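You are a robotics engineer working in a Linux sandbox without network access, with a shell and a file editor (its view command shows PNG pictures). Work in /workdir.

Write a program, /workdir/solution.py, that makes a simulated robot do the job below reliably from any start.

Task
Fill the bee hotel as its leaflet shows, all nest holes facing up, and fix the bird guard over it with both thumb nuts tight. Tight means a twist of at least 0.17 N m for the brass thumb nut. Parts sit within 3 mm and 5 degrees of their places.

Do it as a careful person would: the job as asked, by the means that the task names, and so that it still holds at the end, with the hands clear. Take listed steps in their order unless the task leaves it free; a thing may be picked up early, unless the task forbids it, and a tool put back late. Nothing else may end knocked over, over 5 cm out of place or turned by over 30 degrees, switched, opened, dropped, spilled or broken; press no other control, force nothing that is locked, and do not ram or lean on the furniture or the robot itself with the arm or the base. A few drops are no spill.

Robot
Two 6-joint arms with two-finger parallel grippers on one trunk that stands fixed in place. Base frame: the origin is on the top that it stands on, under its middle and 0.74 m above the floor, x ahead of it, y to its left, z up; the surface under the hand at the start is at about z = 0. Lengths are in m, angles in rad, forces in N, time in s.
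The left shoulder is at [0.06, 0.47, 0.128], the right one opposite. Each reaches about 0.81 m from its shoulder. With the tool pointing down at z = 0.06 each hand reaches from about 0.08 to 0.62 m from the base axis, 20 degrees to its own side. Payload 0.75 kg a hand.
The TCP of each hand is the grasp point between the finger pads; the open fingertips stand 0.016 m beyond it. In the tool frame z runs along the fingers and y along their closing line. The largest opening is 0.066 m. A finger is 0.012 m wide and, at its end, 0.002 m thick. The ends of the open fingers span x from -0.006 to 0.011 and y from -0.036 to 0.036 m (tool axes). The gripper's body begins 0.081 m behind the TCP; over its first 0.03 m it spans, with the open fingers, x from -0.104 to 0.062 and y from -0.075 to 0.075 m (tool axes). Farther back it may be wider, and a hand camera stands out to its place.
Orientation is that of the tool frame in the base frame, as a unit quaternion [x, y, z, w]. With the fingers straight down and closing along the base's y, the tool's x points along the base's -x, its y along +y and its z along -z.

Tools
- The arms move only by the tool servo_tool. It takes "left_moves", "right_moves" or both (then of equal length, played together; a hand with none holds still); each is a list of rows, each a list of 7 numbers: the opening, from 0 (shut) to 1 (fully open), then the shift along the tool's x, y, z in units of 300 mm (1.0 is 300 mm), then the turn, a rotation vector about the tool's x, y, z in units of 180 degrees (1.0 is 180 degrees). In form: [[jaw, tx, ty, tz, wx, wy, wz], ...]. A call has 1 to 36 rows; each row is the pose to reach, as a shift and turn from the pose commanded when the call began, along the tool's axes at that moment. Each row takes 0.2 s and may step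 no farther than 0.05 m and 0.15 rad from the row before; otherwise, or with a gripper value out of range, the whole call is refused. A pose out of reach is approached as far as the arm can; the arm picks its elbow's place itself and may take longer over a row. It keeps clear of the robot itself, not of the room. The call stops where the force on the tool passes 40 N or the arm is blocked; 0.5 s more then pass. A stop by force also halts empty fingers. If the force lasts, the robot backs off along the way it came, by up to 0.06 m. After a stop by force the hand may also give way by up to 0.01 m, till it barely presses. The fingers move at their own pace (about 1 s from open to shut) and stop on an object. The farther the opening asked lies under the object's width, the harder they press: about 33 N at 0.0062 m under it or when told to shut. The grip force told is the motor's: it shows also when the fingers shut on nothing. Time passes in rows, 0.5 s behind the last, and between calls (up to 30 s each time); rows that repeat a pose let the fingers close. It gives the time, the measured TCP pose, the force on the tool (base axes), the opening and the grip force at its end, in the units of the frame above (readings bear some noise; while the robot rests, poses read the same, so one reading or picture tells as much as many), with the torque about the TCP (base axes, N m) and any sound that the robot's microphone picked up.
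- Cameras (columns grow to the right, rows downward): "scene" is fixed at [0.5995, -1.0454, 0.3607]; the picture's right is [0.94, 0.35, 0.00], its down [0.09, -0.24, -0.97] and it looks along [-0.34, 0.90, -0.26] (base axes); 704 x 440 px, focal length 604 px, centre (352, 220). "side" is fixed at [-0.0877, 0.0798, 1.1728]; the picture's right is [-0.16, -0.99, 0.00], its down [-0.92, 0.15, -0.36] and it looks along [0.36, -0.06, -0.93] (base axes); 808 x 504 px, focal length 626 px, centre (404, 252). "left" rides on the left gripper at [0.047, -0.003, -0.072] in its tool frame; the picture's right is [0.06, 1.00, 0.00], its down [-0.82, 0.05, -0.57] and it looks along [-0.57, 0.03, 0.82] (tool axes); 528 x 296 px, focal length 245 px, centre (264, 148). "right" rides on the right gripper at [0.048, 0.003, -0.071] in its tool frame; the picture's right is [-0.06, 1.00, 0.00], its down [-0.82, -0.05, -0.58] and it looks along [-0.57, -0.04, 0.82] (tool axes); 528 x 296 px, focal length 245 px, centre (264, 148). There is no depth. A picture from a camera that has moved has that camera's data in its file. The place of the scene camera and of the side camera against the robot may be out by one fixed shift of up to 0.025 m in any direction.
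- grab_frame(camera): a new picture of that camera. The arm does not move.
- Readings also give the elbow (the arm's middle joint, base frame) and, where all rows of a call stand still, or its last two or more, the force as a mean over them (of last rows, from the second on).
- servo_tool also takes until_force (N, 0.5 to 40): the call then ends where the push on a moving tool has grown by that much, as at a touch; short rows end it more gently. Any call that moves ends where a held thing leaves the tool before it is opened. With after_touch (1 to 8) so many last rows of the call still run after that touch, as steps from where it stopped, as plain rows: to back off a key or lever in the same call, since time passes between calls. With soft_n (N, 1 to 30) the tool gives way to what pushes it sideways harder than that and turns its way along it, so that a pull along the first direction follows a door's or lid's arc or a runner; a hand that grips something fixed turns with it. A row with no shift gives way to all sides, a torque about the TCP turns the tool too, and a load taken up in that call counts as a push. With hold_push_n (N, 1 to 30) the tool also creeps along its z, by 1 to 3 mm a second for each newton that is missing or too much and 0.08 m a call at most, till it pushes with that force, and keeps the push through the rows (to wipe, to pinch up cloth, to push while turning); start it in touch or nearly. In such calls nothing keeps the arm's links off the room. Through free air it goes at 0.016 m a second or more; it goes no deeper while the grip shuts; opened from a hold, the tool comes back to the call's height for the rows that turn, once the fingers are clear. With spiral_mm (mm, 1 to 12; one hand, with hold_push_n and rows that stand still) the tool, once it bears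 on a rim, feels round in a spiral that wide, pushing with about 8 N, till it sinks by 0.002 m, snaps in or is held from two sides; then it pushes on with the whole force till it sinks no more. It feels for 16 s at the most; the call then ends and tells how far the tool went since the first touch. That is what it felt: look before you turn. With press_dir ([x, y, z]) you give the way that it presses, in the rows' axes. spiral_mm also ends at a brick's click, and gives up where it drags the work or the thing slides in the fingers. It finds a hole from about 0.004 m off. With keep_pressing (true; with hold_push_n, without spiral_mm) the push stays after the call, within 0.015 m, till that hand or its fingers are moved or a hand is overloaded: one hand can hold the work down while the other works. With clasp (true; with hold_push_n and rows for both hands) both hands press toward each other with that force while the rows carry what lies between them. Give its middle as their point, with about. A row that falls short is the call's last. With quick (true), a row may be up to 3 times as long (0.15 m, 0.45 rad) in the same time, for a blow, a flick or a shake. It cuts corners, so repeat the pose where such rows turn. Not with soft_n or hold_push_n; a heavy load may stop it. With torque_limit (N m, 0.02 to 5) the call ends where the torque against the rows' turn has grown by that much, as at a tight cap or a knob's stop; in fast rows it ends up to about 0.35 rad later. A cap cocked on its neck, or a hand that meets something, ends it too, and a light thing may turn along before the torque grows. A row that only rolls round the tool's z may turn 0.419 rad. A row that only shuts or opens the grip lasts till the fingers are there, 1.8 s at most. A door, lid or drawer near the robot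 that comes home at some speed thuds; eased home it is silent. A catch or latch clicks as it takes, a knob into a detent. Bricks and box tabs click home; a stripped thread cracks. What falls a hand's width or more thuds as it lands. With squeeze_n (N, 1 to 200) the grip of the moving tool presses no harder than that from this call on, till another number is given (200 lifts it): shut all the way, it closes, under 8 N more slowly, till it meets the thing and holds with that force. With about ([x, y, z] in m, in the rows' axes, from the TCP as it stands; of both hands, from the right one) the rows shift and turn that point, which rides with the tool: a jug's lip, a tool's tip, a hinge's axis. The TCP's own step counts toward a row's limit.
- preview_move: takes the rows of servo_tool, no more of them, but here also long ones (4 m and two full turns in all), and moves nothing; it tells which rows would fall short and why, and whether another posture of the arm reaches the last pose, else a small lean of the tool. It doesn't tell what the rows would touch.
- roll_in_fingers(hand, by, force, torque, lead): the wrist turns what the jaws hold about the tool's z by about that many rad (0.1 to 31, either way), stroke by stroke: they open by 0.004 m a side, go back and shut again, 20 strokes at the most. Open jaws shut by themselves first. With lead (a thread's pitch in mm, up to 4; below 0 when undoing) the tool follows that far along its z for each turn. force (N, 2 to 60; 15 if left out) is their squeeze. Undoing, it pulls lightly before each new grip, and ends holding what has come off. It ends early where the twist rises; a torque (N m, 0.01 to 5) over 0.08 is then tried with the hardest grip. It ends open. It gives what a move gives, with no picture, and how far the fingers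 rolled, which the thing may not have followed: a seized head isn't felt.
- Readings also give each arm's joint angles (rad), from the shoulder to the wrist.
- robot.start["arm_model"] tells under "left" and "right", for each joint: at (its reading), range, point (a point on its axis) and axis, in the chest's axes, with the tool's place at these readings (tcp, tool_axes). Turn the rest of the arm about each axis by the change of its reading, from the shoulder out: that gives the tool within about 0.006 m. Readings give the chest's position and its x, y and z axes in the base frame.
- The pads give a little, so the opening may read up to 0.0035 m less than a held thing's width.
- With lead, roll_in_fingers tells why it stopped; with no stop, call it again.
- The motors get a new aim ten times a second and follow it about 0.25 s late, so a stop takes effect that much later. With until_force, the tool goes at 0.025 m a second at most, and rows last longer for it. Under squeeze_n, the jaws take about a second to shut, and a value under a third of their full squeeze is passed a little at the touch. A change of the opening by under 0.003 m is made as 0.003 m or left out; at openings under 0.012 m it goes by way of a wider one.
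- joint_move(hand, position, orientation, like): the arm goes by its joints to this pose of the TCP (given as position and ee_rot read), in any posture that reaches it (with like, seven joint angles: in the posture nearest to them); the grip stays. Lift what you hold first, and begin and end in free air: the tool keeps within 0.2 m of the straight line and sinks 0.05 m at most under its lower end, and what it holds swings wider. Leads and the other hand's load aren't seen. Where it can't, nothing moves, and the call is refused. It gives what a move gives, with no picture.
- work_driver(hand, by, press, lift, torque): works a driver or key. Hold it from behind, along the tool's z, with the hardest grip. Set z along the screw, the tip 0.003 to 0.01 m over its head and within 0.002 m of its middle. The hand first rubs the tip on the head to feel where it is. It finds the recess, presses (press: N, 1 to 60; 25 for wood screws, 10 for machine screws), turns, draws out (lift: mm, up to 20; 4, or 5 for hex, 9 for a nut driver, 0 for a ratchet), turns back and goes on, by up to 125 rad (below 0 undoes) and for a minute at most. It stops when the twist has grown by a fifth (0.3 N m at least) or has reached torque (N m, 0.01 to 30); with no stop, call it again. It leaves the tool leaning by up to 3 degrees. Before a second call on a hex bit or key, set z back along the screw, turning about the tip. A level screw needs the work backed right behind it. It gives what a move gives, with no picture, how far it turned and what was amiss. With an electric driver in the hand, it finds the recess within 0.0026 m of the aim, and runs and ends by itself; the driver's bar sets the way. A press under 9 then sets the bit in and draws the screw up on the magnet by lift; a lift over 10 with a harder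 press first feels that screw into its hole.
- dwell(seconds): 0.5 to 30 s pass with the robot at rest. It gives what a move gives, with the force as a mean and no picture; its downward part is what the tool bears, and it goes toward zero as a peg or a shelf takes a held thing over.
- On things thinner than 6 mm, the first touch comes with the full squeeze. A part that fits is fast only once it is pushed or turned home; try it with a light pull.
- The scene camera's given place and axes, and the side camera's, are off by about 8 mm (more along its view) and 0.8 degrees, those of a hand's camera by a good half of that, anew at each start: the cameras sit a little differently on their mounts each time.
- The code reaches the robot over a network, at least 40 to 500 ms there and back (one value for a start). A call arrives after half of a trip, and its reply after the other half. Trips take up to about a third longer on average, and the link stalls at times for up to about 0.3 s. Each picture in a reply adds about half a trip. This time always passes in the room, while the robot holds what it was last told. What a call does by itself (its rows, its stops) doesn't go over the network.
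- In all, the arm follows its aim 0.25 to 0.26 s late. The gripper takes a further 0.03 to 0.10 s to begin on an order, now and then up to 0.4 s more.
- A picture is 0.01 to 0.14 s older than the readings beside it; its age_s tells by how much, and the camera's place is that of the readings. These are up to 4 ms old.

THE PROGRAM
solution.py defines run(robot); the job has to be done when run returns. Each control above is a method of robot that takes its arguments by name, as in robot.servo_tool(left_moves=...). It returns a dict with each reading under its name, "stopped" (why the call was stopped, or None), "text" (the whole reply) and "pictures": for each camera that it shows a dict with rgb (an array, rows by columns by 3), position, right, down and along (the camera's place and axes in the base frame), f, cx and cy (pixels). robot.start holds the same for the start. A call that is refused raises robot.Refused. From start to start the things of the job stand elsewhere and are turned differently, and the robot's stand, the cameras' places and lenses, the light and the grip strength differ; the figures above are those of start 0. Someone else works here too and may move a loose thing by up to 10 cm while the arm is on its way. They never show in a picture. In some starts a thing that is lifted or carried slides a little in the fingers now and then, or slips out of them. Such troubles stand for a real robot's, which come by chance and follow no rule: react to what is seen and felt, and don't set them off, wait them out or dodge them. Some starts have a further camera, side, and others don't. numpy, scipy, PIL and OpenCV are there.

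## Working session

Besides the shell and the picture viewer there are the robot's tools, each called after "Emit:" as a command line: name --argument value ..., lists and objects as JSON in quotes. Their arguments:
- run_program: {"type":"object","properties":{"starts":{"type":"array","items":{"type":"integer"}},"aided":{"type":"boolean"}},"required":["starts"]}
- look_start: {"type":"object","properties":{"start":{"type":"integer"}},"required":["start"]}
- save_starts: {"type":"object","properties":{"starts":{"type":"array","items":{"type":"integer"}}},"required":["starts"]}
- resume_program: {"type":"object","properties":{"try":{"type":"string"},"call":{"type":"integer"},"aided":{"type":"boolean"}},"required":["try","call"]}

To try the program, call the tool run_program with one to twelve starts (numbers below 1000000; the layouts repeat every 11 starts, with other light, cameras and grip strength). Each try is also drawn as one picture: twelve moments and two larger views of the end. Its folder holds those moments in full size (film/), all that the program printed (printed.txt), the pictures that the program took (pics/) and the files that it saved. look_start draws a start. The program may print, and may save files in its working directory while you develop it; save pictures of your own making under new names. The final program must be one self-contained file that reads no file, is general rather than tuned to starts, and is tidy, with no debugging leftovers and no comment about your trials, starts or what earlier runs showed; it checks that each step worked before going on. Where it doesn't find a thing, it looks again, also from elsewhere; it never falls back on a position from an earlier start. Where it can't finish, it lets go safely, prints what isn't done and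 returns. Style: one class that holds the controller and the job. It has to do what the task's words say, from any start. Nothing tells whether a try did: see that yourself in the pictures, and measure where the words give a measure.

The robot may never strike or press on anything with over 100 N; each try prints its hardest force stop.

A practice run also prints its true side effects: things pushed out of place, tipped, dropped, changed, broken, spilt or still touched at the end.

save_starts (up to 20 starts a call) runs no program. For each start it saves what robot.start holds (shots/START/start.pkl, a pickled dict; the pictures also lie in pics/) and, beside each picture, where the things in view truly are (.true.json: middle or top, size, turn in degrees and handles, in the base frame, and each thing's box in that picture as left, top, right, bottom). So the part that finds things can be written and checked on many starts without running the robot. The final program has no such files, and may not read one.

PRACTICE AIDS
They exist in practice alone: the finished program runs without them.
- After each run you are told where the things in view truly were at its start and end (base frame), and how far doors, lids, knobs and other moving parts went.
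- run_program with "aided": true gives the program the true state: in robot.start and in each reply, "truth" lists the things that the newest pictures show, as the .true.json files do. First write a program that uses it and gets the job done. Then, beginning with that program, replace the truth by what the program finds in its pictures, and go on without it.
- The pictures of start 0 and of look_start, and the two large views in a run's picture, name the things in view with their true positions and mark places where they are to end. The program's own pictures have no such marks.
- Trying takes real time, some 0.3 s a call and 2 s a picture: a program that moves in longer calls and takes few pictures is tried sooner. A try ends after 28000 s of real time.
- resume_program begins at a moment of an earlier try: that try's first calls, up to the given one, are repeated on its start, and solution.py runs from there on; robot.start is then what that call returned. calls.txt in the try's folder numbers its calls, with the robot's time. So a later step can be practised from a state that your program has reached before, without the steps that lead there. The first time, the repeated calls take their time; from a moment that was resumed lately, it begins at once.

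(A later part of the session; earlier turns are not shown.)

```bash
cd /workdir && cat src/c_arm.py
```

```text
# ---------------------------------------------------------------- the arms

LINK_TO_TOOL = np.array([[0.0, 0, 1], [0, 1, 0], [-1, 0, 0]])
REAL_JOINTS = [0, 1, 3, 4, 5, 6]
ROW_UNITS = np.array([0.3, 0.3, 0.3, np.pi, np.pi, np.pi])
FULL_GAP = 0.066


def tool_reading(reply, side):
    return frame(reply[side + '_position'], Rotation.from_quat(reply[side + '_ee_rot']).as_matrix())


def make_arm(side, start):
    """An arm's geometry and state. Its joints are heading, shoulder, elbow, roll, pitch and spin."""
    model = start['arm_model'][side]
    points = np.array(model['point'])[REAL_JOINTS]
    upper = points[2] - points[1]
    mirror = np.sign(model['axis'][0][2])
    arm = Rec(side=side, mirror=mirror, signs=np.array([mirror, 1, 1, mirror, 1, mirror]),
              shoulder=points[1] + start['chest position'], limits=np.array(model['range'])[REAL_JOINTS],
              upper=np.linalg.norm(upper), fore=np.linalg.norm(points[4] - points[2]),
              hand=np.linalg.norm(np.array(model['tcp']) - points[4]),
              bend=np.arctan2(upper[2], np.hypot(*upper[:2])) + model['at'][1],
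              offsets=np.zeros(6), foot=np.eye(4), drag=np.zeros(6), trim=np.zeros(6), anchored=False,
              jaw=1.0, gap=FULL_GAP, held=None, hold=None, plan=None)
    arm.read = np.array(model['at'])[REAL_JOINTS] * arm.signs
    arm.goal = arm.read
    arm.aim = forward(arm, arm.read)
    arm.told_camera = inv(tool_reading(start, side)) @ open_view(start['pictures'][side]).told
    arm.camera = arm.told_camera
    return arm


def links(arm, joints):
    """The elbow, the wrist, the forearm's direction and the tool's pose."""
    heading, shoulder, elbow, roll, pitch, spin = joints
    turn = rot((0, 0, heading))
    fore = turn @ rot((0, shoulder + elbow - np.pi / 2, 0))
    hand = fore @ rot((roll, 0, 0)) @ rot((0, pitch, 0)) @ rot((spin, 0, 0))
    knee = arm.shoulder + turn @ rot((0, shoulder - arm.bend, 0))[:, 0] * arm.upper
    wrist = knee + fore[:, 0] * arm.fore
    return knee, wrist, fore[:, 0], frame(wrist + hand[:, 0] * arm.hand, hand @ LINK_TO_TOOL)


def forward(arm, joints):
    return links(arm, joints)[3]


def stretch(arm, pose):
    """The wrist's distance from the shoulder as a share of the straight arm."""
    wrist = pose[:3, 3] - pose[:3, 2] * arm.hand
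    return np.linalg.norm(wrist - carry(arm.foot, arm.shoulder)) / (arm.upper + arm.fore)


def inverse(arm, pose):
    """The joints, elbow up, that come nearest to a pose of the tool."""
    wrist = pose[:3, 3] - pose[:3, 2] * arm.hand - arm.shoulder
    span = min(np.linalg.norm(wrist), arm.upper + arm.fore - 1e-6)
    slope = np.arctan2(wrist[2], np.hypot(*wrist[:2]))
    excess = (arm.upper ** 2 - arm.fore ** 2) / span
    rise = slope + np.arccos(np.clip((span + excess) / (2 * arm.upper), -1, 1))
    fall = slope - np.arccos(np.clip((span - excess) / (2 * arm.fore), -1, 1))
    heading, shoulder = np.arctan2(wrist[1], wrist[0]), arm.bend - rise
    hand = (rot((0, 0, heading)) @ rot((0, -fall, 0))).T @ pose[:3, :3] @ LINK_TO_TOOL.T
    return np.array([heading, shoulder, np.pi / 2 - fall - shoulder, np.arctan2(hand[1, 0], -hand[2, 0]),
                     np.arccos(np.clip(hand[0, 0], -1, 1)), np.arctan2(hand[0, 1], hand[0, 2])])


def tool_at(arm, joints):
    """Where the tool truly is at these true joint angles."""
    return arm.foot @ forward(arm, joints)


def joints_for(arm, pose):
    return inverse(arm, inv(arm.foot) @ pose)


def reachable(arm, pose, most=0.985):
    if stretch(arm, pose) > most:
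        return False
    joints = joints_for(arm, pose)
    read = joints - arm.offsets
    return (read > arm.limits[:, 0] + 0.05).all() and (read < arm.limits[:, 1] - 0.05).all() and joints[4] > 0.3


def lag(arm, joints, drag):
    """How far the command must lead the joints, by their weight and by friction on the side given by drag."""
    knee, wrist, along, tool = links(arm, joints)
    across = np.array([-np.sin(joints[0]), np.cos(joints[0]), 0])
    masses = [((arm.shoulder + knee) / 2, 7.8), (knee + 0.2 * along, 7.8), (wrist + 0.07 * tool[:3, 2], 8.8)]
    moment = np.cross(masses[2][0] - wrist, -UP * masses[2][1])
    load = sum(across @ np.cross(point - arm.shoulder, -UP * weight) for point, weight in masses)
    sag = [0, -2.7 * load, -6, -25 * moment @ along, -30 * moment @ rot(along * joints[3]) @ across, 0]
    return (np.array(sag) + drag * [3.5, 4 + 2.2 * abs(load), 8, 3, 6, 6.5]) * 1e-3


def pointing_down(position, facing, lean=0.0):
    """A pose of the tool whose camera looks toward the bearing facing, the fingers leaning that way by lean."""
    return frame(position, rot((0, 0, facing)) @ rot((0, -lean, 0)) @ np.diag([-1.0, 1, -1]))


def polar(arm, inward, radius, height, spin=0.0, lean=0.0):
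    """A pose of the tool by its bearing from the shoulder, counted toward the other arm."""
    heading = inward * arm.mirror
    position = np.r_[arm.shoulder[:2] + radius * np.array([np.cos(heading), np.sin(heading)]), height]
    return pointing_down(position, heading, lean) @ flat(0, 0, spin * arm.mirror)


def joint_line(arm, start, end, pace=1.0):
    """Joints from start to end in steps that each fit one row."""
    poses = [forward(arm, start + (end - start) * share) for share in np.linspace(0, 1, 7)]
    steps = np.array([step_of(inv(a) @ b) for a, b in zip(poses, poses[1:])])
    need = max(np.linalg.norm(steps[:, :3], axis=1).max() / 0.04, np.linalg.norm(steps[:, 3:], axis=1).max() / 0.125)
    count = int(6 * need / pace) + 1
    return [start + (end - start) * (i + 1) / count for i in range(count)]


def eased(start, path, rest=0):
    """The path with its last step drawn out, so that the arm doesn't run on."""
    before = path[-2] if len(path) > 1 else start
    return path[:-1] + [before + (path[-1] - before) * share for share in [0.6, 0.9] + [1.0] * (1 + rest)]


# ---------------------------------------------------------------- clearances

def solids(things):
    """The faces of all convex pieces of these things, in the room's axes."""
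    planes = [np.zeros((0, 10, 4))]
    for thing in things:
        normals = thing.model.planes[..., :3] @ thing.pose[:3, :3].T
        planes.append(np.dstack([normals, thing.model.planes[..., 3] + normals @ thing.pose[:3, 3]]))
    return np.concatenate(planes)


def raised(planes):
    """The solids without the table."""
    return planes[planes[:, 0, 3] != 0]


def clearance(planes, balls):
    """The least room between the solids and some balls (centre and radius)."""
    middle = balls[:, :3].mean(0)
    extent = (np.linalg.norm(balls[:, :3] - middle, axis=1) + balls[:, 3]).max()
    planes = planes[(planes[..., :3] @ middle - planes[..., 3]).max(1) < extent + 0.03]
    if not len(planes):
        return 0.03
    return min(0.03, ((planes[..., :3] @ balls[:, :3].T - planes[..., 3:]).max(1) - balls[:, 3]).min())


def box_balls(low, high, radius):
    ticks = [np.linspace(a + 0.7 * radius, b - 0.7 * radius, int((b - a) / (1.3 * radius)) + 1) for a, b in zip(low, high)]
    centres = np.stack(np.meshgrid(*ticks), -1).reshape(-1, 3)
    return np.c_[centres, np.full(len(centres), radius)]


def finger_balls():
    """One shut finger, in mm."""
    balls = [box_balls((-9, 2, -81), (26, 45, -38), 10)]
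    for back in (0.6, 3, 6, 10, 14, 18, 23, 28, 34, 40, 47):
        for x in np.linspace(-1.3 - 0.355 * back, 8.6 + 0.2 * back, int(3 + back / 10)):
            balls.append([(x, y, 16 - back, 0.6) for y in (0.6 + 0.096 * back, 1.3 + 0.43 * back)])
    return np.concatenate(balls)


FINGER = finger_balls() * MM
PALM = np.concatenate([box_balls((-30, -75, -108), (30, 75, -81), 14), box_balls((28, -14, -95), (62, 14, -66), 10),
                       box_balls((-104, -25, -150), (-25, 25, -95), 16), box_balls((-38, -38, -230), (38, 38, -105), 24)]) * MM


def hand_balls(gap):
    finger = FINGER + [0, gap / 2, 0, 0]
    return np.concatenate([finger, finger * [1, -1, 1, 1], PALM])


def arm_balls(arm, joints, balls):
    """Balls given in the tool's axes together with those of the forearm's lower end, in the room's axes."""
    _, wrist, along, tool = links(arm, joints)
    return moved(arm.foot, np.r_[moved(tool, balls), [np.r_[wrist - back * along, 0.03] for back in (0.05, 0.1, 0.15)]])


def moved(pose, balls):
    return np.c_[carry(pose, balls[:, :3]), balls[:, 3]]


def lifted(pose, height):
    return frame(UP * height) @ pose


def within_reach(arm, pose, pivot, most=0.985):
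    """The pose, leaning outward about a point of the tool no more than it takes to reach it; None if that won't do."""
    point = carry(pose, pivot)
    axis = np.cross(point - arm.shoulder, UP)
    for angle in np.arange(0, 45, 1.5) * DEG:
        leaning = frame(point, rot(axis / np.linalg.norm(axis) * angle)) @ frame(-point) @ pose
        if reachable(arm, leaning, most):
            return leaning
    return None


def column(arm, pose, rise, pivot):
    """Joint angles from a pose of the tool straight up by rise; None if they are out of reach."""
    poses = [within_reach(arm, lifted(pose, z), pivot) for z in np.linspace(0, rise, int(rise / 0.022) + 2)[1:]]
    return None if any(each is None for each in poses) else [joints_for(arm, each) for each in poses]


def route(arm, start, end, planes, gap, load=None):
    """A path in joint angles between two poses of the tool, up, across and down, that touches nothing.
    Where the straight way across is barred, it swerves away from the mast."""
    hand = hand_balls(gap)
    whole = hand if load is None else np.r_[hand, load]
    pivot = np.zeros(3) if load is None else load[:, :3].mean(0) * 1.5

    def clear(path, balls, margin):
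        return all(clearance(planes, arm_balls(arm, joints, balls)) > margin for joints in path)

    def legs(stops, pace):
        return [joints for a, b in zip(stops, stops[1:]) for joints in joint_line(arm, a, b, pace)]

    for swerve, margin in ((0, 0.012), (0.4, 0.006)):
        for height in (0.165, 0.135, 0.112, 0.2, 0.24)[:2 if swerve else None]:
            rises = [max(height - moved(pose, whole)[:, 2].min(), 1e-4) for pose in (start, end)]
            up, down = column(arm, start, rises[0], pivot), column(arm, end, rises[1], pivot)
            if up is None or down is None:
                continue
            aside = [top - np.eye(6)[0] * arm.mirror * swerve for top in (up[-1], down[-1]) if swerve]
            stops = [up[-1]] + aside + [down[-1]]
            if clear(down + up, hand, 0.001) and clear(legs(stops, 0.5), whole, margin):
                return up + legs(stops, 1.0) + down[-2::-1] + [joints_for(arm, end)]
    return None


# ---------------------------------------------------------------- choosing a grip

OPEN_BY, LET_GO_BY = 0.012, 0.006
NUT_PAD, TIP, PUSH_GAP = np.array([0, 0, 10]) * MM, np.array([3.6, 0, 16]) * MM, 0.014


def strain(arm, pose, rise):
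    """How awkward it is to work at a pose of the tool and up to rise above it."""
    top = lifted(pose, rise)
    if not reachable(arm, top) or not reachable(arm, pose):
        return np.inf
    joints = joints_for(arm, pose)
    excess = np.array([(stretch(arm, top) - 0.88) / 0.1, (joints[2] - 2.5) / 0.2, (abs(joints[5]) - 2.2) / 0.8])
    return np.sum(np.maximum(excess, 0) ** 2)


def room_for(planes, pose, gap, rises):
    hand = hand_balls(gap)
    return min(clearance(planes, moved(lifted(pose, rise), hand)) for rise in rises)


def wariness(arm, thing, grip):
    """What speaks against a grip for being like those that have been tried in vain."""
    return sum(2 * np.exp(-(np.linalg.norm(turn_of(inv(pose) @ thing.pose @ grip)) / 0.5) ** 2)
               for side, pose in thing.tried if side == arm.side)


def grips_on(arm, thing):
    """The grips that an arm can reach, each with the tool's pose in the thing's axes."""
    found = []
    for point in thing.kind.holds:
        for facing in np.arange(thing.kind.facings) * 2 * np.pi / thing.kind.facings:
            for lean in thing.kind.leans:
                grip = pointing_down(point, facing, lean) @ frame(-thing.kind.pad)
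                cost = 0.5 * strain(arm, thing.pose @ grip, 0.03) + (lean / (28 * DEG)) ** 2
                if cost < np.inf:
                    cost += (point[2] - thing.kind.holds[0, 2]) / 0.01 + wariness(arm, thing, grip)
                    found.append(Rec(pose=grip, cost=cost, room=None))
    return found


def plan_move(arm, thing, goals, rise, planes):
    """The best way for an arm to take a thing and set it down at one of the goals, coming from rise above."""
    options = []
    for grip in grips_on(arm, thing):
        spin = joints_for(arm, thing.pose @ grip.pose)[5]
        for goal in goals:
            cost = grip.cost + strain(arm, goal @ grip.pose, rise)
            if cost < np.inf:
                options.append((cost + 0.1 * abs(joints_for(arm, goal @ grip.pose)[5] - spin), grip, goal))
    best, width = None, thing.kind.width
    for cost, grip, goal in sorted(options, key=lambda option: option[0]):
        if best and cost > best.cost:
            break
        if grip.room is None:
            grip.room = room_for(planes, thing.pose @ grip.pose, width + OPEN_BY, (0.0005, 0.012, 0.03))
        room = room_for(planes, lifted(goal @ grip.pose, thing.kind.drop), width + LET_GO_BY, (0.001, 0.015, 0.03)) if grip.room > 0 else 0
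        cost += sum(max(1 - each / 0.008, 0) for each in (grip.room, room))
        if room > 0 and (not best or cost < best.cost) and route(
                arm, thing.pose @ grip.pose, lifted(goal @ grip.pose, rise), planes, width, moved(inv(grip.pose), thing.kind.balls)):
            best = Rec(arm=arm, thing=thing, grip=grip.pose, width=width, opening=width + OPEN_BY, goal=goal, cost=cost)
    return best


def turned_ways(pose, folds):
    return [pose @ flat(0, 0, 2 * np.pi * i / folds) for i in range(folds)]


def cheapest(plans):
    return min((plan for plan in plans if plan), key=lambda plan: plan.cost, default=None)


def free_spots(arms, radius, planes):
    """Places on the table with room for a thing and for a hand, those that both arms reach easily first."""
    ring = np.array([(x, y, z, 0.02) for z in (0.0215, 0.06) for share in (0, 0.5, 1)
                     for x, y in circle(16, share * (radius + 0.012))])
    spots, planes = [], raised(planes)
    for x in np.arange(0.1, 0.62, 0.025):
        for y in np.arange(-0.5, 0.51, 0.025):
            room = clearance(planes, ring + [x, y, 0, 0])
            if room > 0 and abs(y) + radius < 0.56:
                away = [np.hypot(x - arm.shoulder[0], y - arm.shoulder[1]) for arm in arms]
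                spots.append((max(max(away), 0.5) - 2 * room, x, y))
    apart = []
    for _, x, y in sorted(spots):
        if all(np.hypot(x - a, y - b) > 0.06 for a, b in apart):
            apart.append((x, y))
    return apart


def plan_stage(arms, thing, goals, rise, planes):
    """A move to a free place on the table from which the thing goes on to one of the goals more easily."""
    kind, plans = thing.kind, []
    for x, y in free_spots(arms, kind.radius, planes)[:12]:
        for yaw in np.linspace(0, 2 * np.pi / kind.folds, max(1, 8 // kind.folds) if kind.facings < 24 else 1, endpoint=False):
            staged = make_thing(thing.name, flat(x, y, yaw))
            onward = cheapest(plan_move(arm, staged, goals, rise, planes) for arm in arms)
            ways = turned_ways(staged.pose, 12 if kind.facings == 24 else kind.folds)
            plan = onward and cheapest(plan_move(arm, thing, ways, 0.03, planes) for arm in arms)
            if plan:
                plan.cost = 0.5 * plan.cost + onward.cost
                plans.append(plan)
        if len(plans) > 3:
            break
    return cheapest(plans)


def closing_lines(thing):
    """The nearly level lines, in a thing's axes, along which the fingers can close on it, each with its width there."""
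    kind, up = thing.kind, thing.pose[2, :3]
    if kind.facings == 24 and abs(up[2]) < 0.98:
        lines = [(unit(np.cross(up, UP)), kind.width)]
    else:
        lines = [(np.r_[y, x, 0], kind.width) for x, y in circle(min(kind.facings, 12), 1)[:min(kind.facings, 12) // 2]]
    if kind.turns[1] == 2:
        lines.append((UP, kind.height))
    return [(line * sign, width) for line, width in lines for sign in (1, -1) if abs(line @ up) < 0.62]


def backed(pose, distance):
    """A pose of the tool drawn back as steeply as it can be, square to the fingers' closing line."""
    return frame(unit(UP - pose[:3, 1] * pose[2, 1]) * distance) @ pose


def grips_on_fallen(arm, thing, step=5):
    """The grips that an arm can reach on a thing that lies any way up, some with the fingers' very tips."""
    kind, up, found = thing.kind, thing.pose[2, :3], []
    for line, width in closing_lines(thing):
        down = unit(line * (line @ up) - up)
        for spot, lean, short in product(kind.spots, np.arange(-50, 51, step) * DEG, (0, 3 * MM, 5 * MM)):
            axes = np.c_[np.cross(line, down), line, down] @ rot((0, lean, 0))
            grip = frame(spot, axes) @ frame(-UP * short - (2.5 * MM, 0, 9 * MM))
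            cost = strain(arm, thing.pose @ grip, 0.03) + (lean / (50 * DEG)) ** 2 + 8 * (line @ up) ** 2
            if cost < np.inf:
                cost += np.linalg.norm(spot - kind.middle) / 0.015 + short / (4 * MM) + wariness(arm, thing, grip)
                found.append(Rec(arm=arm, thing=thing, grip=grip, width=width, cost=cost, room=None,
                                 opening=min(width + 1.5 * OPEN_BY, FULL_GAP)))
    return found


def rests_from(kind, grip, turns):
    """The poses at the origin in which a grip can stand a thing on the table, so that so many quarter turns are left."""
    line = grip[:3, 1].round() if kind.facings < 24 else unit(grip[:3, 1] * (1 - UP))
    first = np.eye(3)[0] if line[2] else UP
    ups = [up for each in (first, np.cross(line, first)) for up in (each, -each)
           if up @ grip[:3, 2] < -0.6 and kind.turns[np.argmax(np.r_[up, -up])] == turns]
    poses = [frame(axes=np.array([np.cross(line, up), line, up])) @ frame(-kind.middle) for up in ups]
    return [lifted(pose, -heights(kind, pose).min()) for pose in poses]


def room_about(plan, pose, planes):
    """The room for the open hand on its way to a thing at this pose; none if it would touch the thing itself."""
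    hand, own = hand_balls(plan.opening), solids([Rec(model=plan.thing.model, pose=pose)])
    room = np.inf
    for distance in (0, 0.012, 0.03, 0.06, 0.1):
        balls = moved(backed(pose @ plan.grip, distance), hand)
        room = min(room, clearance(planes, balls))
        if room <= 0 or clearance(own, balls) < MM:
            return 0.0
    return room


def make_yard(arms, kind, planes):
    """Where a thing can be stood up: the arms, what is in the way, free spots, and the rests known to lead on."""
    least = max(kind.radius, kind.height / 2)
    spots = [spot for radius in (least + 0.08, least + 0.04, least, 0.02) for spot in free_spots(arms, radius, planes)[:4]]
    return Rec(arms=arms, planes=planes, spots=list(dict.fromkeys(spots))[:8], onward={})


def leads_on(yard, thing, pose, turns):
    """Whether the next quarter turn can be made from a rest."""
    axes = pose[:3, 2:3] if thing.kind.facings == 24 else pose[:3, 1:3]
    key = tuple(np.r_[carry(pose, thing.kind.middle) * 50, axes.ravel() * 5].round())
    if turns and key not in yard.onward:
        yard.onward[key] = bool(plan_righting(yard, make_thing(thing.name, pose), turns - 1, 1, 6))
    return not turns or yard.onward[key]


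def has_place(yard, kind, pose):
    """Whether a thing can come down to a pose on the table without touching others."""
    shaft = np.concatenate([moved(lifted(pose, rise), kind.balls) for rise in np.arange(0, 0.1, 0.03)])
    return clearance(raised(yard.planes), shaft) > 0.012


def plan_rest(yard, plan, turns, start):
    """Where to stand a gripped thing with so many quarter turns left, so that the next of them can be made."""
    arm, kind = plan.arm, plan.thing.kind
    goals = [flat(x, y, yaw) @ rest for rest in rests_from(kind, plan.grip, turns) for x, y in yard.spots
             for yaw in np.arange(0, 360, 30) * DEG]
    costs = [strain(arm, goal @ plan.grip, 0.03) + 0.1 * (i // 12) for i, goal in enumerate(goals)]
    for i in islice((i for i in np.argsort(costs) if costs[i] < np.inf and has_place(yard, kind, goals[i])), 20):
        room = room_about(plan, goals[i], yard.planes)
        if room and leads_on(yard, plan.thing, goals[i], turns) and route(
                arm, start, lifted(goals[i], 0.02) @ plan.grip, yard.planes, plan.width, moved(inv(plan.grip), kind.balls)):
            return Rec(goal=goals[i], cost=costs[i] + max(1 - room / 0.004, 0))
    return None


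def plan_righting(yard, thing, turns, wanted=4, most=25):
    """A grip and a place that leave a fallen thing so many quarter turns from upright; None if there are none."""
    plans = [plan for arm in yard.arms for plan in grips_on_fallen(arm, thing)]
    found, table = [], yard.planes[yard.planes[:, 0, 3] == 0]
    for plan in sorted(plans, key=lambda plan: plan.cost):
        if any(room_about(plan, rest, table) for rest in rests_from(thing.kind, plan.grip, turns)):
            room = room_about(plan, thing.pose, yard.planes)
            rest = room and plan_rest(yard, plan, turns, thing.pose @ plan.grip)
            if rest:
                plan.goal, plan.cost = rest.goal, plan.cost + rest.cost + 2 * max(1 - room / 0.003, 0)
                found.append(plan)
            most -= bool(room)
            if len(found) == wanted or not most:
                break
    return cheapest(found)


def plan_as_it_hangs(yard, plan, pose):
    """Where to let a thing down, unturned, until it or the hand nearly touches the table."""
    kind, hand = plan.thing.kind, hand_balls(plan.opening)
    for x, y in yard.spots:
        goal = frame((x, y, 0) - carry(pose, kind.middle)) @ pose
        goal = lifted(goal, -min(heights(kind, goal).min(), (moved(goal @ plan.grip, hand) @ (0, 0, 1, -1)).min() - MM))
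        tool = goal @ plan.grip
        if (strain(plan.arm, tool, 0.03) < np.inf and room_for(yard.planes, tool, plan.opening, [0]) > 0
                and has_place(yard, kind, goal)):
            return Rec(goal=goal)
    return None


def can_grip(arms, thing, planes):
    return any(room_about(plan, thing.pose, planes) > MM for arm in arms for plan in grips_on_fallen(arm, thing, 25))


def pushes(arm, thing, heading, planes):
    """Poses from which the fingers can push a thing along a heading, each with their opening and their room."""
    way = flat(0, 0, heading)
    corners = carry(inv(way) @ thing.pose, thing.kind.corners)
    low, high = corners.min(0), corners.max(0)
    tip = carry(way, (low[0] - PUSH_GAP, (low[1] + high[1]) / 2, np.clip(0.35 * high[2], 5.5 * MM, 0.015)))
    wide, planes = min(0.4 * (high[1] - low[1]), 0.025), np.r_[planes, solids([thing])]
    hands = [(0, wide), (180, wide), (0, MM), (180, MM), (90, MM), (-90, MM)]
    for slant, lean, (turn, gap) in product((0, 20, -20, 35, -35), (22, 10, 0, 35), hands):
        pose = frame(tip, rot(way[:3, 0] * slant * DEG)) @ pointing_down((0, 0, 0), heading, lean * DEG)
        pose = pose @ flat(0, 0, turn * DEG) @ frame(-TIP)
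        if strain(arm, pose, 0.03) < np.inf and room_for(planes, pose, gap, (0, 0.03, 0.06)) > MM:
            yield pose, gap


def plan_push(arms, thing, planes):
    """The shortest push along one of a thing's own axes that leaves room to grip it, or else the one that frees it most."""
    axes = [axis for axis in thing.pose[:3, :3].T if abs(axis[2]) < 0.3]
    headings = [np.arctan2(axis[1], axis[0]) + turn for axis in axes for turn in (0, np.pi)]
    if len(axes) == 2 and thing.kind.facings == 24 and abs(thing.pose[2, 2]) > 0.95:
        headings = np.arange(0, 360, 30) * DEG
    elif thing.kind.facings == 24:
        headings = np.arctan2(thing.pose[1, 2], thing.pose[0, 2]) + np.arange(4) * np.pi / 2
    hands = {heading: [(arm, *push) for arm in arms for push in pushes(arm, thing, heading, planes)] for heading in headings}
    body, plans = moved(lifted(thing.pose, 2 * MM), thing.kind.balls), []
    aura = np.r_[carry(thing.pose, thing.kind.middle)[:2], 0.07, 0.1][None]
    for length, heading in product(np.arange(0.03, 0.16, 0.02), headings):
        shift = length * np.array([np.cos(heading), np.sin(heading), 0])
        way = [frame(shift * share) for share in np.linspace(0.1, 1, 6)]
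        if min(clearance(planes, moved(step, body)) for step in way) < -2 * MM:
            continue
        gain = clearance(raised(planes), moved(way[-1], aura)) - clearance(raised(planes), aura)
        plan = next((Rec(arm=arm, pose=pose, gap=gap, shift=shift, cost=-gain) for arm, pose, gap in hands[heading] if all(
            reachable(arm, step @ pose) and room_for(planes, step @ pose, gap, [0]) > MM for step in way)), None)
        if plan and can_grip(arms, make_thing(thing.name, way[-1] @ thing.pose), planes):
            return plan
        plans.append(gain > 5 * MM and plan)
    return cheapest(plans)


def plan_clearing(arms, thing, other, planes):
    """A move that takes another thing away from one that it hems in; None if that is no help or can't be done."""
    if not can_grip(arms, thing, planes):
        return None
    around = np.r_[planes, solids([thing])]
    for x, y in free_spots(arms, other.kind.radius, around)[:6]:
        goals = [flat(x, y, yaw) for yaw in np.arange(0, 360, 45) * DEG]
        plan = cheapest(plan_move(arm, other, goals, 0.03, around) for arm in arms)
        if plan and can_grip(arms, thing, np.r_[planes, solids([make_thing(other.name, plan.goal)])]):
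            return plan
    return None


def turning_pose(arm, nut):
    """The pose, as upright as the arm's reach allows, in which the fingers turn a nut; None if it is too far."""
    point = carry(nut.pose, UP * 10.5 * MM)
    pose = pointing_down(point + UP * 0.025, np.arctan2(*(point - arm.shoulder)[1::-1])) @ frame(-NUT_PAD)
    pose = within_reach(arm, pose, NUT_PAD, 0.98)
    return None if pose is None else lifted(pose, -0.025)


def lookouts(arm, point, distance, spin=0.0, facings=np.arange(0, 360, 20) * DEG, slant=0.0):
    """Poses from which the hand's camera sees a point past the fingers, with their costs, the easiest first."""
    found = []
    for facing in facings:
        for lean in np.array([0, 12, 24, 36, 48, -12, -24]) * DEG:
            pose = pointing_down(point, facing, lean) @ frame((0.26 * distance - 0.047, 0, 0.072 - 0.97 * distance))
            pose = lifted(pose, max(0.16 - pose[2, 3], 0))
            cost = strain(arm, pose, 0.01)
            if cost < np.inf:
                cost += ((lean - slant) / (20 * DEG)) ** 2
                found.append((cost + (0 if spin is None else 0.5 * abs(joints_for(arm, pose)[5] - spin)), arm, pose))
    return sorted(found, key=lambda each: each[0])
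```

```bash
cd /workdir && cat src/d_hull.py; grep -n "own = np.r_" -B6 -A6 src/d_find.py; cat ed.py
```

```text
# ---------------------------------------------------------------- finding what has fallen

def covered(view, things):
    """The pixels that these things take up, with a margin."""
    mask = np.zeros(view.free.shape, np.uint8)
    for thing in things:
        for hull in thing.model.hulls:
            points = carry(inv(view.camera) @ thing.pose, hull)
            ahead, behind = points[points[:, 2] > 0.02], points[points[:, 2] <= 0.02, None]
            if len(ahead) and np.ptp(hull[:, 0]) < 1:
                cuts = ahead + (behind - ahead) * (ahead[:, 2:] - 0.02) / (ahead - behind)[..., 2:]
                pixels = project(view, np.r_[ahead, cuts.reshape(-1, 3)])
                cv2.fillConvexPoly(mask, cv2.convexHull(pixels.round().astype(np.int32)), 1)
    return cv2.dilate(mask, np.ones((5, 5), np.uint8)) > 0


def table_points(view):
    """Where each pixel's ray meets the table's plane."""
    pixels = np.dstack(np.meshgrid(np.arange(view.size[0]), np.arange(view.size[1])))
    rays = np.dstack([(pixels - view.centre) / view.f, np.ones(view.free.shape)]) @ view.camera[:3, :3].T
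    return view.camera[:2, 3] + rays[..., :2] * view.camera[2, 3] / np.maximum(-rays[..., 2:], 0.05)


def silhouettes(views, things):
    """For each picture a map: -1 where it shows bare table, 1 where something unknown hides the table, else 0."""
    maps, grounds, votes = [], [], np.zeros((2, 150, 200))
    for view in views:
        ground = table_points(view)
        clear = (view.free > 0) & ~covered(view, things) & (np.linalg.norm(ground - view.camera[:2, 3], axis=2) < 0.7)
        colour = np.log(cv2.GaussianBlur(view.rgb, (0, 0), 1.0) + 6)
        hue = colour[..., ::2] - colour[..., 1:2]
        sure = clear & (np.abs(ground - (0.35, 0)) < (0.3, 0.6)).all(2)
        change = np.linalg.norm(hue - np.median(hue[sure], 0), axis=2) if sure.sum() > 2000 else None
        bare = clear & False if change is None else change < np.clip(3.5 * np.median(change[sure]), 0.08, 0.16)
        cells = np.clip((ground + (0.4, 1.0)) / 0.01, 0, (149, 199)).astype(int)
        for vote, shown in zip(votes, (clear & bare, clear & ~bare)):
            vote[cells[shown, 0], cells[shown, 1]] += 1
        maps.append(clear * (change is not None) * np.where(bare, -1, 1))
        grounds.append(cells)
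    count, labels, stats, _ = cv2.connectedComponentsWithStats(cv2.morphologyEx((votes[0] > votes[1]).astype(np.uint8), cv2.MORPH_OPEN, None))
    table = np.zeros(labels.shape, np.uint8)
    wide = np.isin(labels, 1 + np.flatnonzero(stats[1:, 4] > 0.15 * stats[1:, 4].max(initial=0)))
    if wide.any():
        cv2.fillConvexPoly(table, cv2.convexHull(cv2.findNonZero(wide.astype(np.uint8))), 1)
    table = cv2.erode(table, None)
    return [np.pad((each * table[cells[..., 0], cells[..., 1]])[1:-1, 1:-1], 1).astype(np.float32) for each, cells in zip(maps, grounds)]


def refine_in_views(views, model, pose, things, reaches=(4, 3, 2, 1.5, 1.5), apart=2.0):
    """Moves a pose in the room onto the edges of several pictures at once."""
    near = [thing for thing in things if np.linalg.norm(thing.pose[:2, 3] - pose[:2, 3]) < 0.22]
    shots = [(view, inv(view.camera), seen_from(view, near)) for view in views]

    def terms_at(pose, reach):
        return np.concatenate([edge_terms(view, model, back @ pose, others, reach, apart) for view, back, others in shots])

    return refine(terms_at, pose, pose, spread(6, 6, 6, 8, 8, 8), reaches)


def hollowness(views, model, pose, things):
    """How much darker than their rims a model's bores look, in the mean of the views that face them."""
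    shades = []
    for view, bore in product(views, model.bores):
        local = inv(view.camera) @ pose
        points = carry(local, bore)
        pixels = project(view, points)
        if (unit(points[0]) @ local[:3, 2] < -0.35 and (pixels > 0).all() and (pixels < view.size).all()
                and sample(view.free, pixels).min() > 0.5
                and not any(hidden(*other, points, 0).any() for other in seen_from(view, things))):
            light = np.log(sample(view.rgb, pixels).sum(1) + 20)
            shades.append(light[6:].mean() - light[:6].mean() - 0.08)
    return np.sum(shades) / (len(shades) + 0.5)


def right_way_round(views, kind, pose, things):
    """Fits a pose and those with the thing turned end for end. Gives the one whose fine edges and bores match best."""
    ways = [pose @ frame(kind.middle, rot(turn)) @ frame(-kind.middle) for turn in np.pi * np.diag([1, 1, 0])]
    fits = [refine_in_views(views, kind.model, way, things) for way in ways]

    def merit(fit):
        sunk = max(-heights(kind, fit.pose).min() - 1.5 * MM, 0)
        fine = refine_in_views(views, kind.model, fit.pose, things, (1.5,), 0)
        return fine.match + 0.5 * hollowness(views, kind.model, fit.pose, things) - sunk / 0.02

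    return max(fits, key=merit)


def strange_edges(view, things):
    """The picture's edge field without the edges of these things."""
    mask = np.zeros(view.free.shape, np.uint8)
    for thing in things:
        pixels = seen_edges(view, thing.model, inv(view.camera) @ thing.pose, spacing=1.5, apart=0).pixels.round().astype(int)
        mask[pixels[:, 1], pixels[:, 0]] = 1
    mask[[0, -1]] = mask[:, [0, -1]] = 1
    return edge_field(view, 0) * (1 - cv2.dilate(mask, np.ones((3, 3), np.uint8)))[..., None]


def aspects(kind, count=160, samples=28):
    """For many directions from a thing's middle, some samples of the edges that are seen from there."""
    height, turn = 1 - (2 * np.arange(count) + 1) / count, np.arange(count) * np.pi * (3 - np.sqrt(5))
    directions = np.c_[np.sqrt(1 - height ** 2)[:, None] * np.c_[np.cos(turn), np.sin(turn)], height]
    view = Rec(f=245, centre=np.array([200, 200]), size=np.array([400, 400]), free=np.ones((400, 400)))
    tables = []
    for direction in directions:
        across = np.cross(direction, UP) / np.linalg.norm(direction[:2])
        pose = inv(frame(kind.middle + 0.27 * direction, np.c_[across, np.cross(-direction, across), -direction]))
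        points, tangents, _ = contour(kind.model, pose)
        index = seen_edges(view, kind.model, pose, spacing=2, apart=0).index
        index = index[np.linspace(0, len(index) - 1, samples).astype(int)]
        tables.append(np.r_[points[index], points[index] + tangents[index] * MM] - kind.middle)
    return directions.astype(np.float32), np.float32(tables)


def rate_cloud(views, layers, aspect, axes, middles):
    """How well each pose of a cloud fits the edges and silhouettes that are stacked in each view's layers."""
    directions, tables = aspect
    total = 0
    for view, layer in zip(views, layers):
        back = inv(view.camera)
        turns, places = np.float32(back[:3, :3] @ axes), np.float32(carry(back, middles))[:, None]
        points = tables[np.argmin((places @ turns)[:, 0] @ directions.T, 1)] @ turns.transpose(0, 2, 1)
        pixels, ahead = np.split(project(view, points + places), 2, 1)
        run, found = ahead - pixels, sample(layer, pixels)
        along = found[..., 0] * (run[..., 1] ** 2 - run[..., 0] ** 2) - 2 * found[..., 1] * run[..., 0] * run[..., 1]
        inner = sample(layer, 0.7 * pixels + 0.3 * project(view, places))[..., 2]
        outer = sample(layer, 1.6 * pixels - 0.6 * project(view, places))[..., 2]
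        filled = np.minimum(inner, 0.3 * inner) - 0.2 * np.maximum(outer, 0)
        total = total + (along / ((run ** 2).sum(2) + 0.01) + filled).mean(1)
    return total / len(views)


def strange_places(views, maps, centre, span):
    """The points of the room where the pictures agree that something unknown is."""
    ticks = np.arange(-span, span, 0.006)
    points = np.stack(np.meshgrid(centre[0] + ticks, centre[1] + ticks, [0.005, 0.012, 0.024, 0.04, 0.06]), -1).reshape(len(ticks), -1, 3)
    votes = np.array([sample(each, project(view, carry(inv(view.camera), points))) for view, each in zip(views, maps)])
    points = points[np.minimum(votes, 3 * votes).sum(0) > 2.5]
    return points[np.unique(points[:, :2].round(2), axis=0, return_index=True)[1]]


def scatter(kind, places, things, count, rng):
    """A cloud of poses at these places, half of them as a thing may rest on a level top, each let down onto what is there."""
    tops = np.zeros((600, 600), np.float32)
    hulls = [carry(thing.pose, hull) for thing in things for hull in thing.model.hulls]
    for hull in sorted(hulls, key=lambda hull: hull[:, 2].max()):
        cv2.fillConvexPoly(tops, cv2.convexHull(np.int32((hull[:, :2] + (0.5, 0.9)) / 0.003)), hull[:, 2].max())
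    axes = Rotation.random(count, random_state=rng).as_matrix()
    rests = Rotation.from_euler('x', rng.integers(4, size=(count // 2, 1)) * np.pi / 2).as_matrix()
    axes[::2] = Rotation.from_rotvec(rng.uniform(0, 2 * np.pi, (count // 2, 1)) * UP).as_matrix() @ rests
    middles = places[rng.integers(len(places), size=count)] * (1 - UP) + rng.normal(size=(count, 3)) * 0.004 * (1 - UP)
    corners = rng.permutation(kind.corners)[:40] - kind.middle
    points = np.r_[corners, corners * 0.5] @ axes.transpose(0, 2, 1) + middles[:, None]
    middles[:, 2] = (sample(cv2.erode(tops, None), (points[..., :2] + (0.5, 0.9)) / 0.003) - points[..., 2]).max(1)
    return axes, middles


def leaders(axes, middles, score, count, apart):
    """The indices of the best poses of a cloud, no more than a few from one place and posture."""
    cells = np.c_[middles / apart, 1.5 * np.abs(axes[:, :, 2])].round()
    order = np.argsort(-score)[:30 * count]
    return order[np.sort(np.unique(cells[order], axis=0, return_index=True)[1])[:count]]


def fallen_guesses(views, kind, things, fixtures, centre):
    """Poses near a place in which a kind of thing might lie, any way up and on anything."""
    rng, aspect = np.random.default_rng(0), aspects(kind)
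    maps = silhouettes(views, things + [fixtures])
    fields = [strange_edges(view, things) for view in views]
    around = np.r_[centre, 0] + rng.normal(size=(3000, 3)) * 0.05
    strange = strange_places(views, maps, centre, 0.3)
    places = np.r_[around, strange[rng.integers(len(strange), size=3000)]] if len(strange) else around
    axes, middles = scatter(kind, places, things, 30000, rng)
    size = np.linalg.norm(kind.corners - kind.middle, axis=1).max()
    for blur, kept in ((4, 400), (3.5, 300), (3, 200), (2.5, 150), (2, 100), (1.5, 60), (1.2, 30), (1, 8)):
        layers = []
        for field, each in zip(fields, maps):
            field = cv2.GaussianBlur(field, (0, 0), blur) * blur
            layers.append(np.dstack([field / (0.7 + np.linalg.norm(field, axis=2, keepdims=True)), cv2.GaussianBlur(each, (0, 0), blur / 2)]))
        score = rate_cloud(views, layers, aspect, axes, middles)
        best = leaders(axes, middles, score, kept, 0.008)
        index = np.repeat(best, 8000 // kept if blur > 1 else 1)
        jitter = rng.normal(size=(len(index), 6)) * 0.9 * MM * blur * (np.diff(index, prepend=-1) == 0)[:, None]
        axes, middles = Rotation.from_rotvec(jitter[:, 3:] * 1.5 / size).as_matrix() @ axes[index], middles[index] + jitter[:, :3]
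    return [frame(middle, turn) @ frame(-kind.middle) for turn, middle in zip(axes, middles)]


def unknown_places(views, things, fixtures):
    """The middles of the patches where something unknown lies on the table."""
    points = strange_places(views, silhouettes(views, things + [fixtures]), (0.3, 0), 0.66)[:, :2] if views else []
    places = []
    while len(points) > 3:
        near = np.linalg.norm(points - points[:, None], axis=2)
        lead = np.argmax((near < 0.02).sum(1))
        if (near[lead] < 0.02).sum() > 3:
            places.append(points[near[lead] < 0.02].mean(0))
        points = points[near[lead] > 0.05]
    return places


def intrudes(kind, pose, things):
    """Whether a thing at this pose would lie largely inside others."""
    planes = solids(things)
    points = carry(pose, np.concatenate([(hull + hull.mean(0)) / 2 for hull in kind.model.hulls]))
    return np.mean(((planes[..., :3] @ points.T - planes[..., 3:]).max(1) < -MM).any(0)) > 0.3


def find_anyhow(views, thing, things, fixtures, centre):
    """The best fit of a lost thing: where it was, in one of its berths, or near a place, upright or fallen."""
    kind = thing.kind
    poses = [thing.pose] + [host.pose @ seat for host, seat in thing.berths]
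    span = 0.2 + kind.radius
    poses += [guess.pose for guess in level_guesses(views, [thing.name], things, centre - span, centre + span)]
    if kind.turns:
        poses += fallen_guesses(views, kind, things, fixtures, centre)
    others = [other for other in things if not any(other is host for host, _ in thing.berths)]
    fits = [refine_in_views(views, kind.model, pose, things) for pose in poses]
    for fit in fits:
        fit.match *= not intrudes(kind, fit.pose, others)
    best = max(fits, key=evidence)
    return right_way_round(views, kind, best.pose, things) if kind.turns and best.match > 0.45 else best
42-    return inv(foot @ forward(arm, read + offsets) @ camera) @ flat(*state[:3])
43-
44-
45-def solve_calibration(arms, state, sightings):
46-    """The state that best explains the sightings, and its covariance."""
47-    centre = np.r_[state[:3], np.zeros(34)]
48:    own = np.r_[np.array([1.5, 0.6, 0.6, 2.8, 2.2, 2.2]) * DEG, [4 * MM] * 3, [0.4 * DEG] * 3, 6 * MM, 6 * MM, 2 * MM, [0.25 * DEG] * 2]
49-    width = np.r_[0.1, 0.1, 0.3, own, own]
50-
51-    def errors(x):
52-        parts = [seen.root @ step_of(inv(seen.pose) @ case_in_view(arms, x, seen.side, seen.read)) for seen in sightings]
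53-        return np.concatenate([part / (1 + part @ part / 25) ** 0.25 for part in parts] + [(x - centre) / width])
54-
def sub(f,a,b,n=1):
    f='/workdir/'+f; s=open(f).read(); assert a in s,(f,a); open(f,'w').write(s.replace(a,b) if n==0 else s.replace(a,b,n))
def between(f,a,b,new):
    f='/workdir/'+f; s=open(f).read(); i=s.index(a); j=s.index(b,i+1) if b else len(s); open(f,'w').write(s[:i]+new+s[j:])
```

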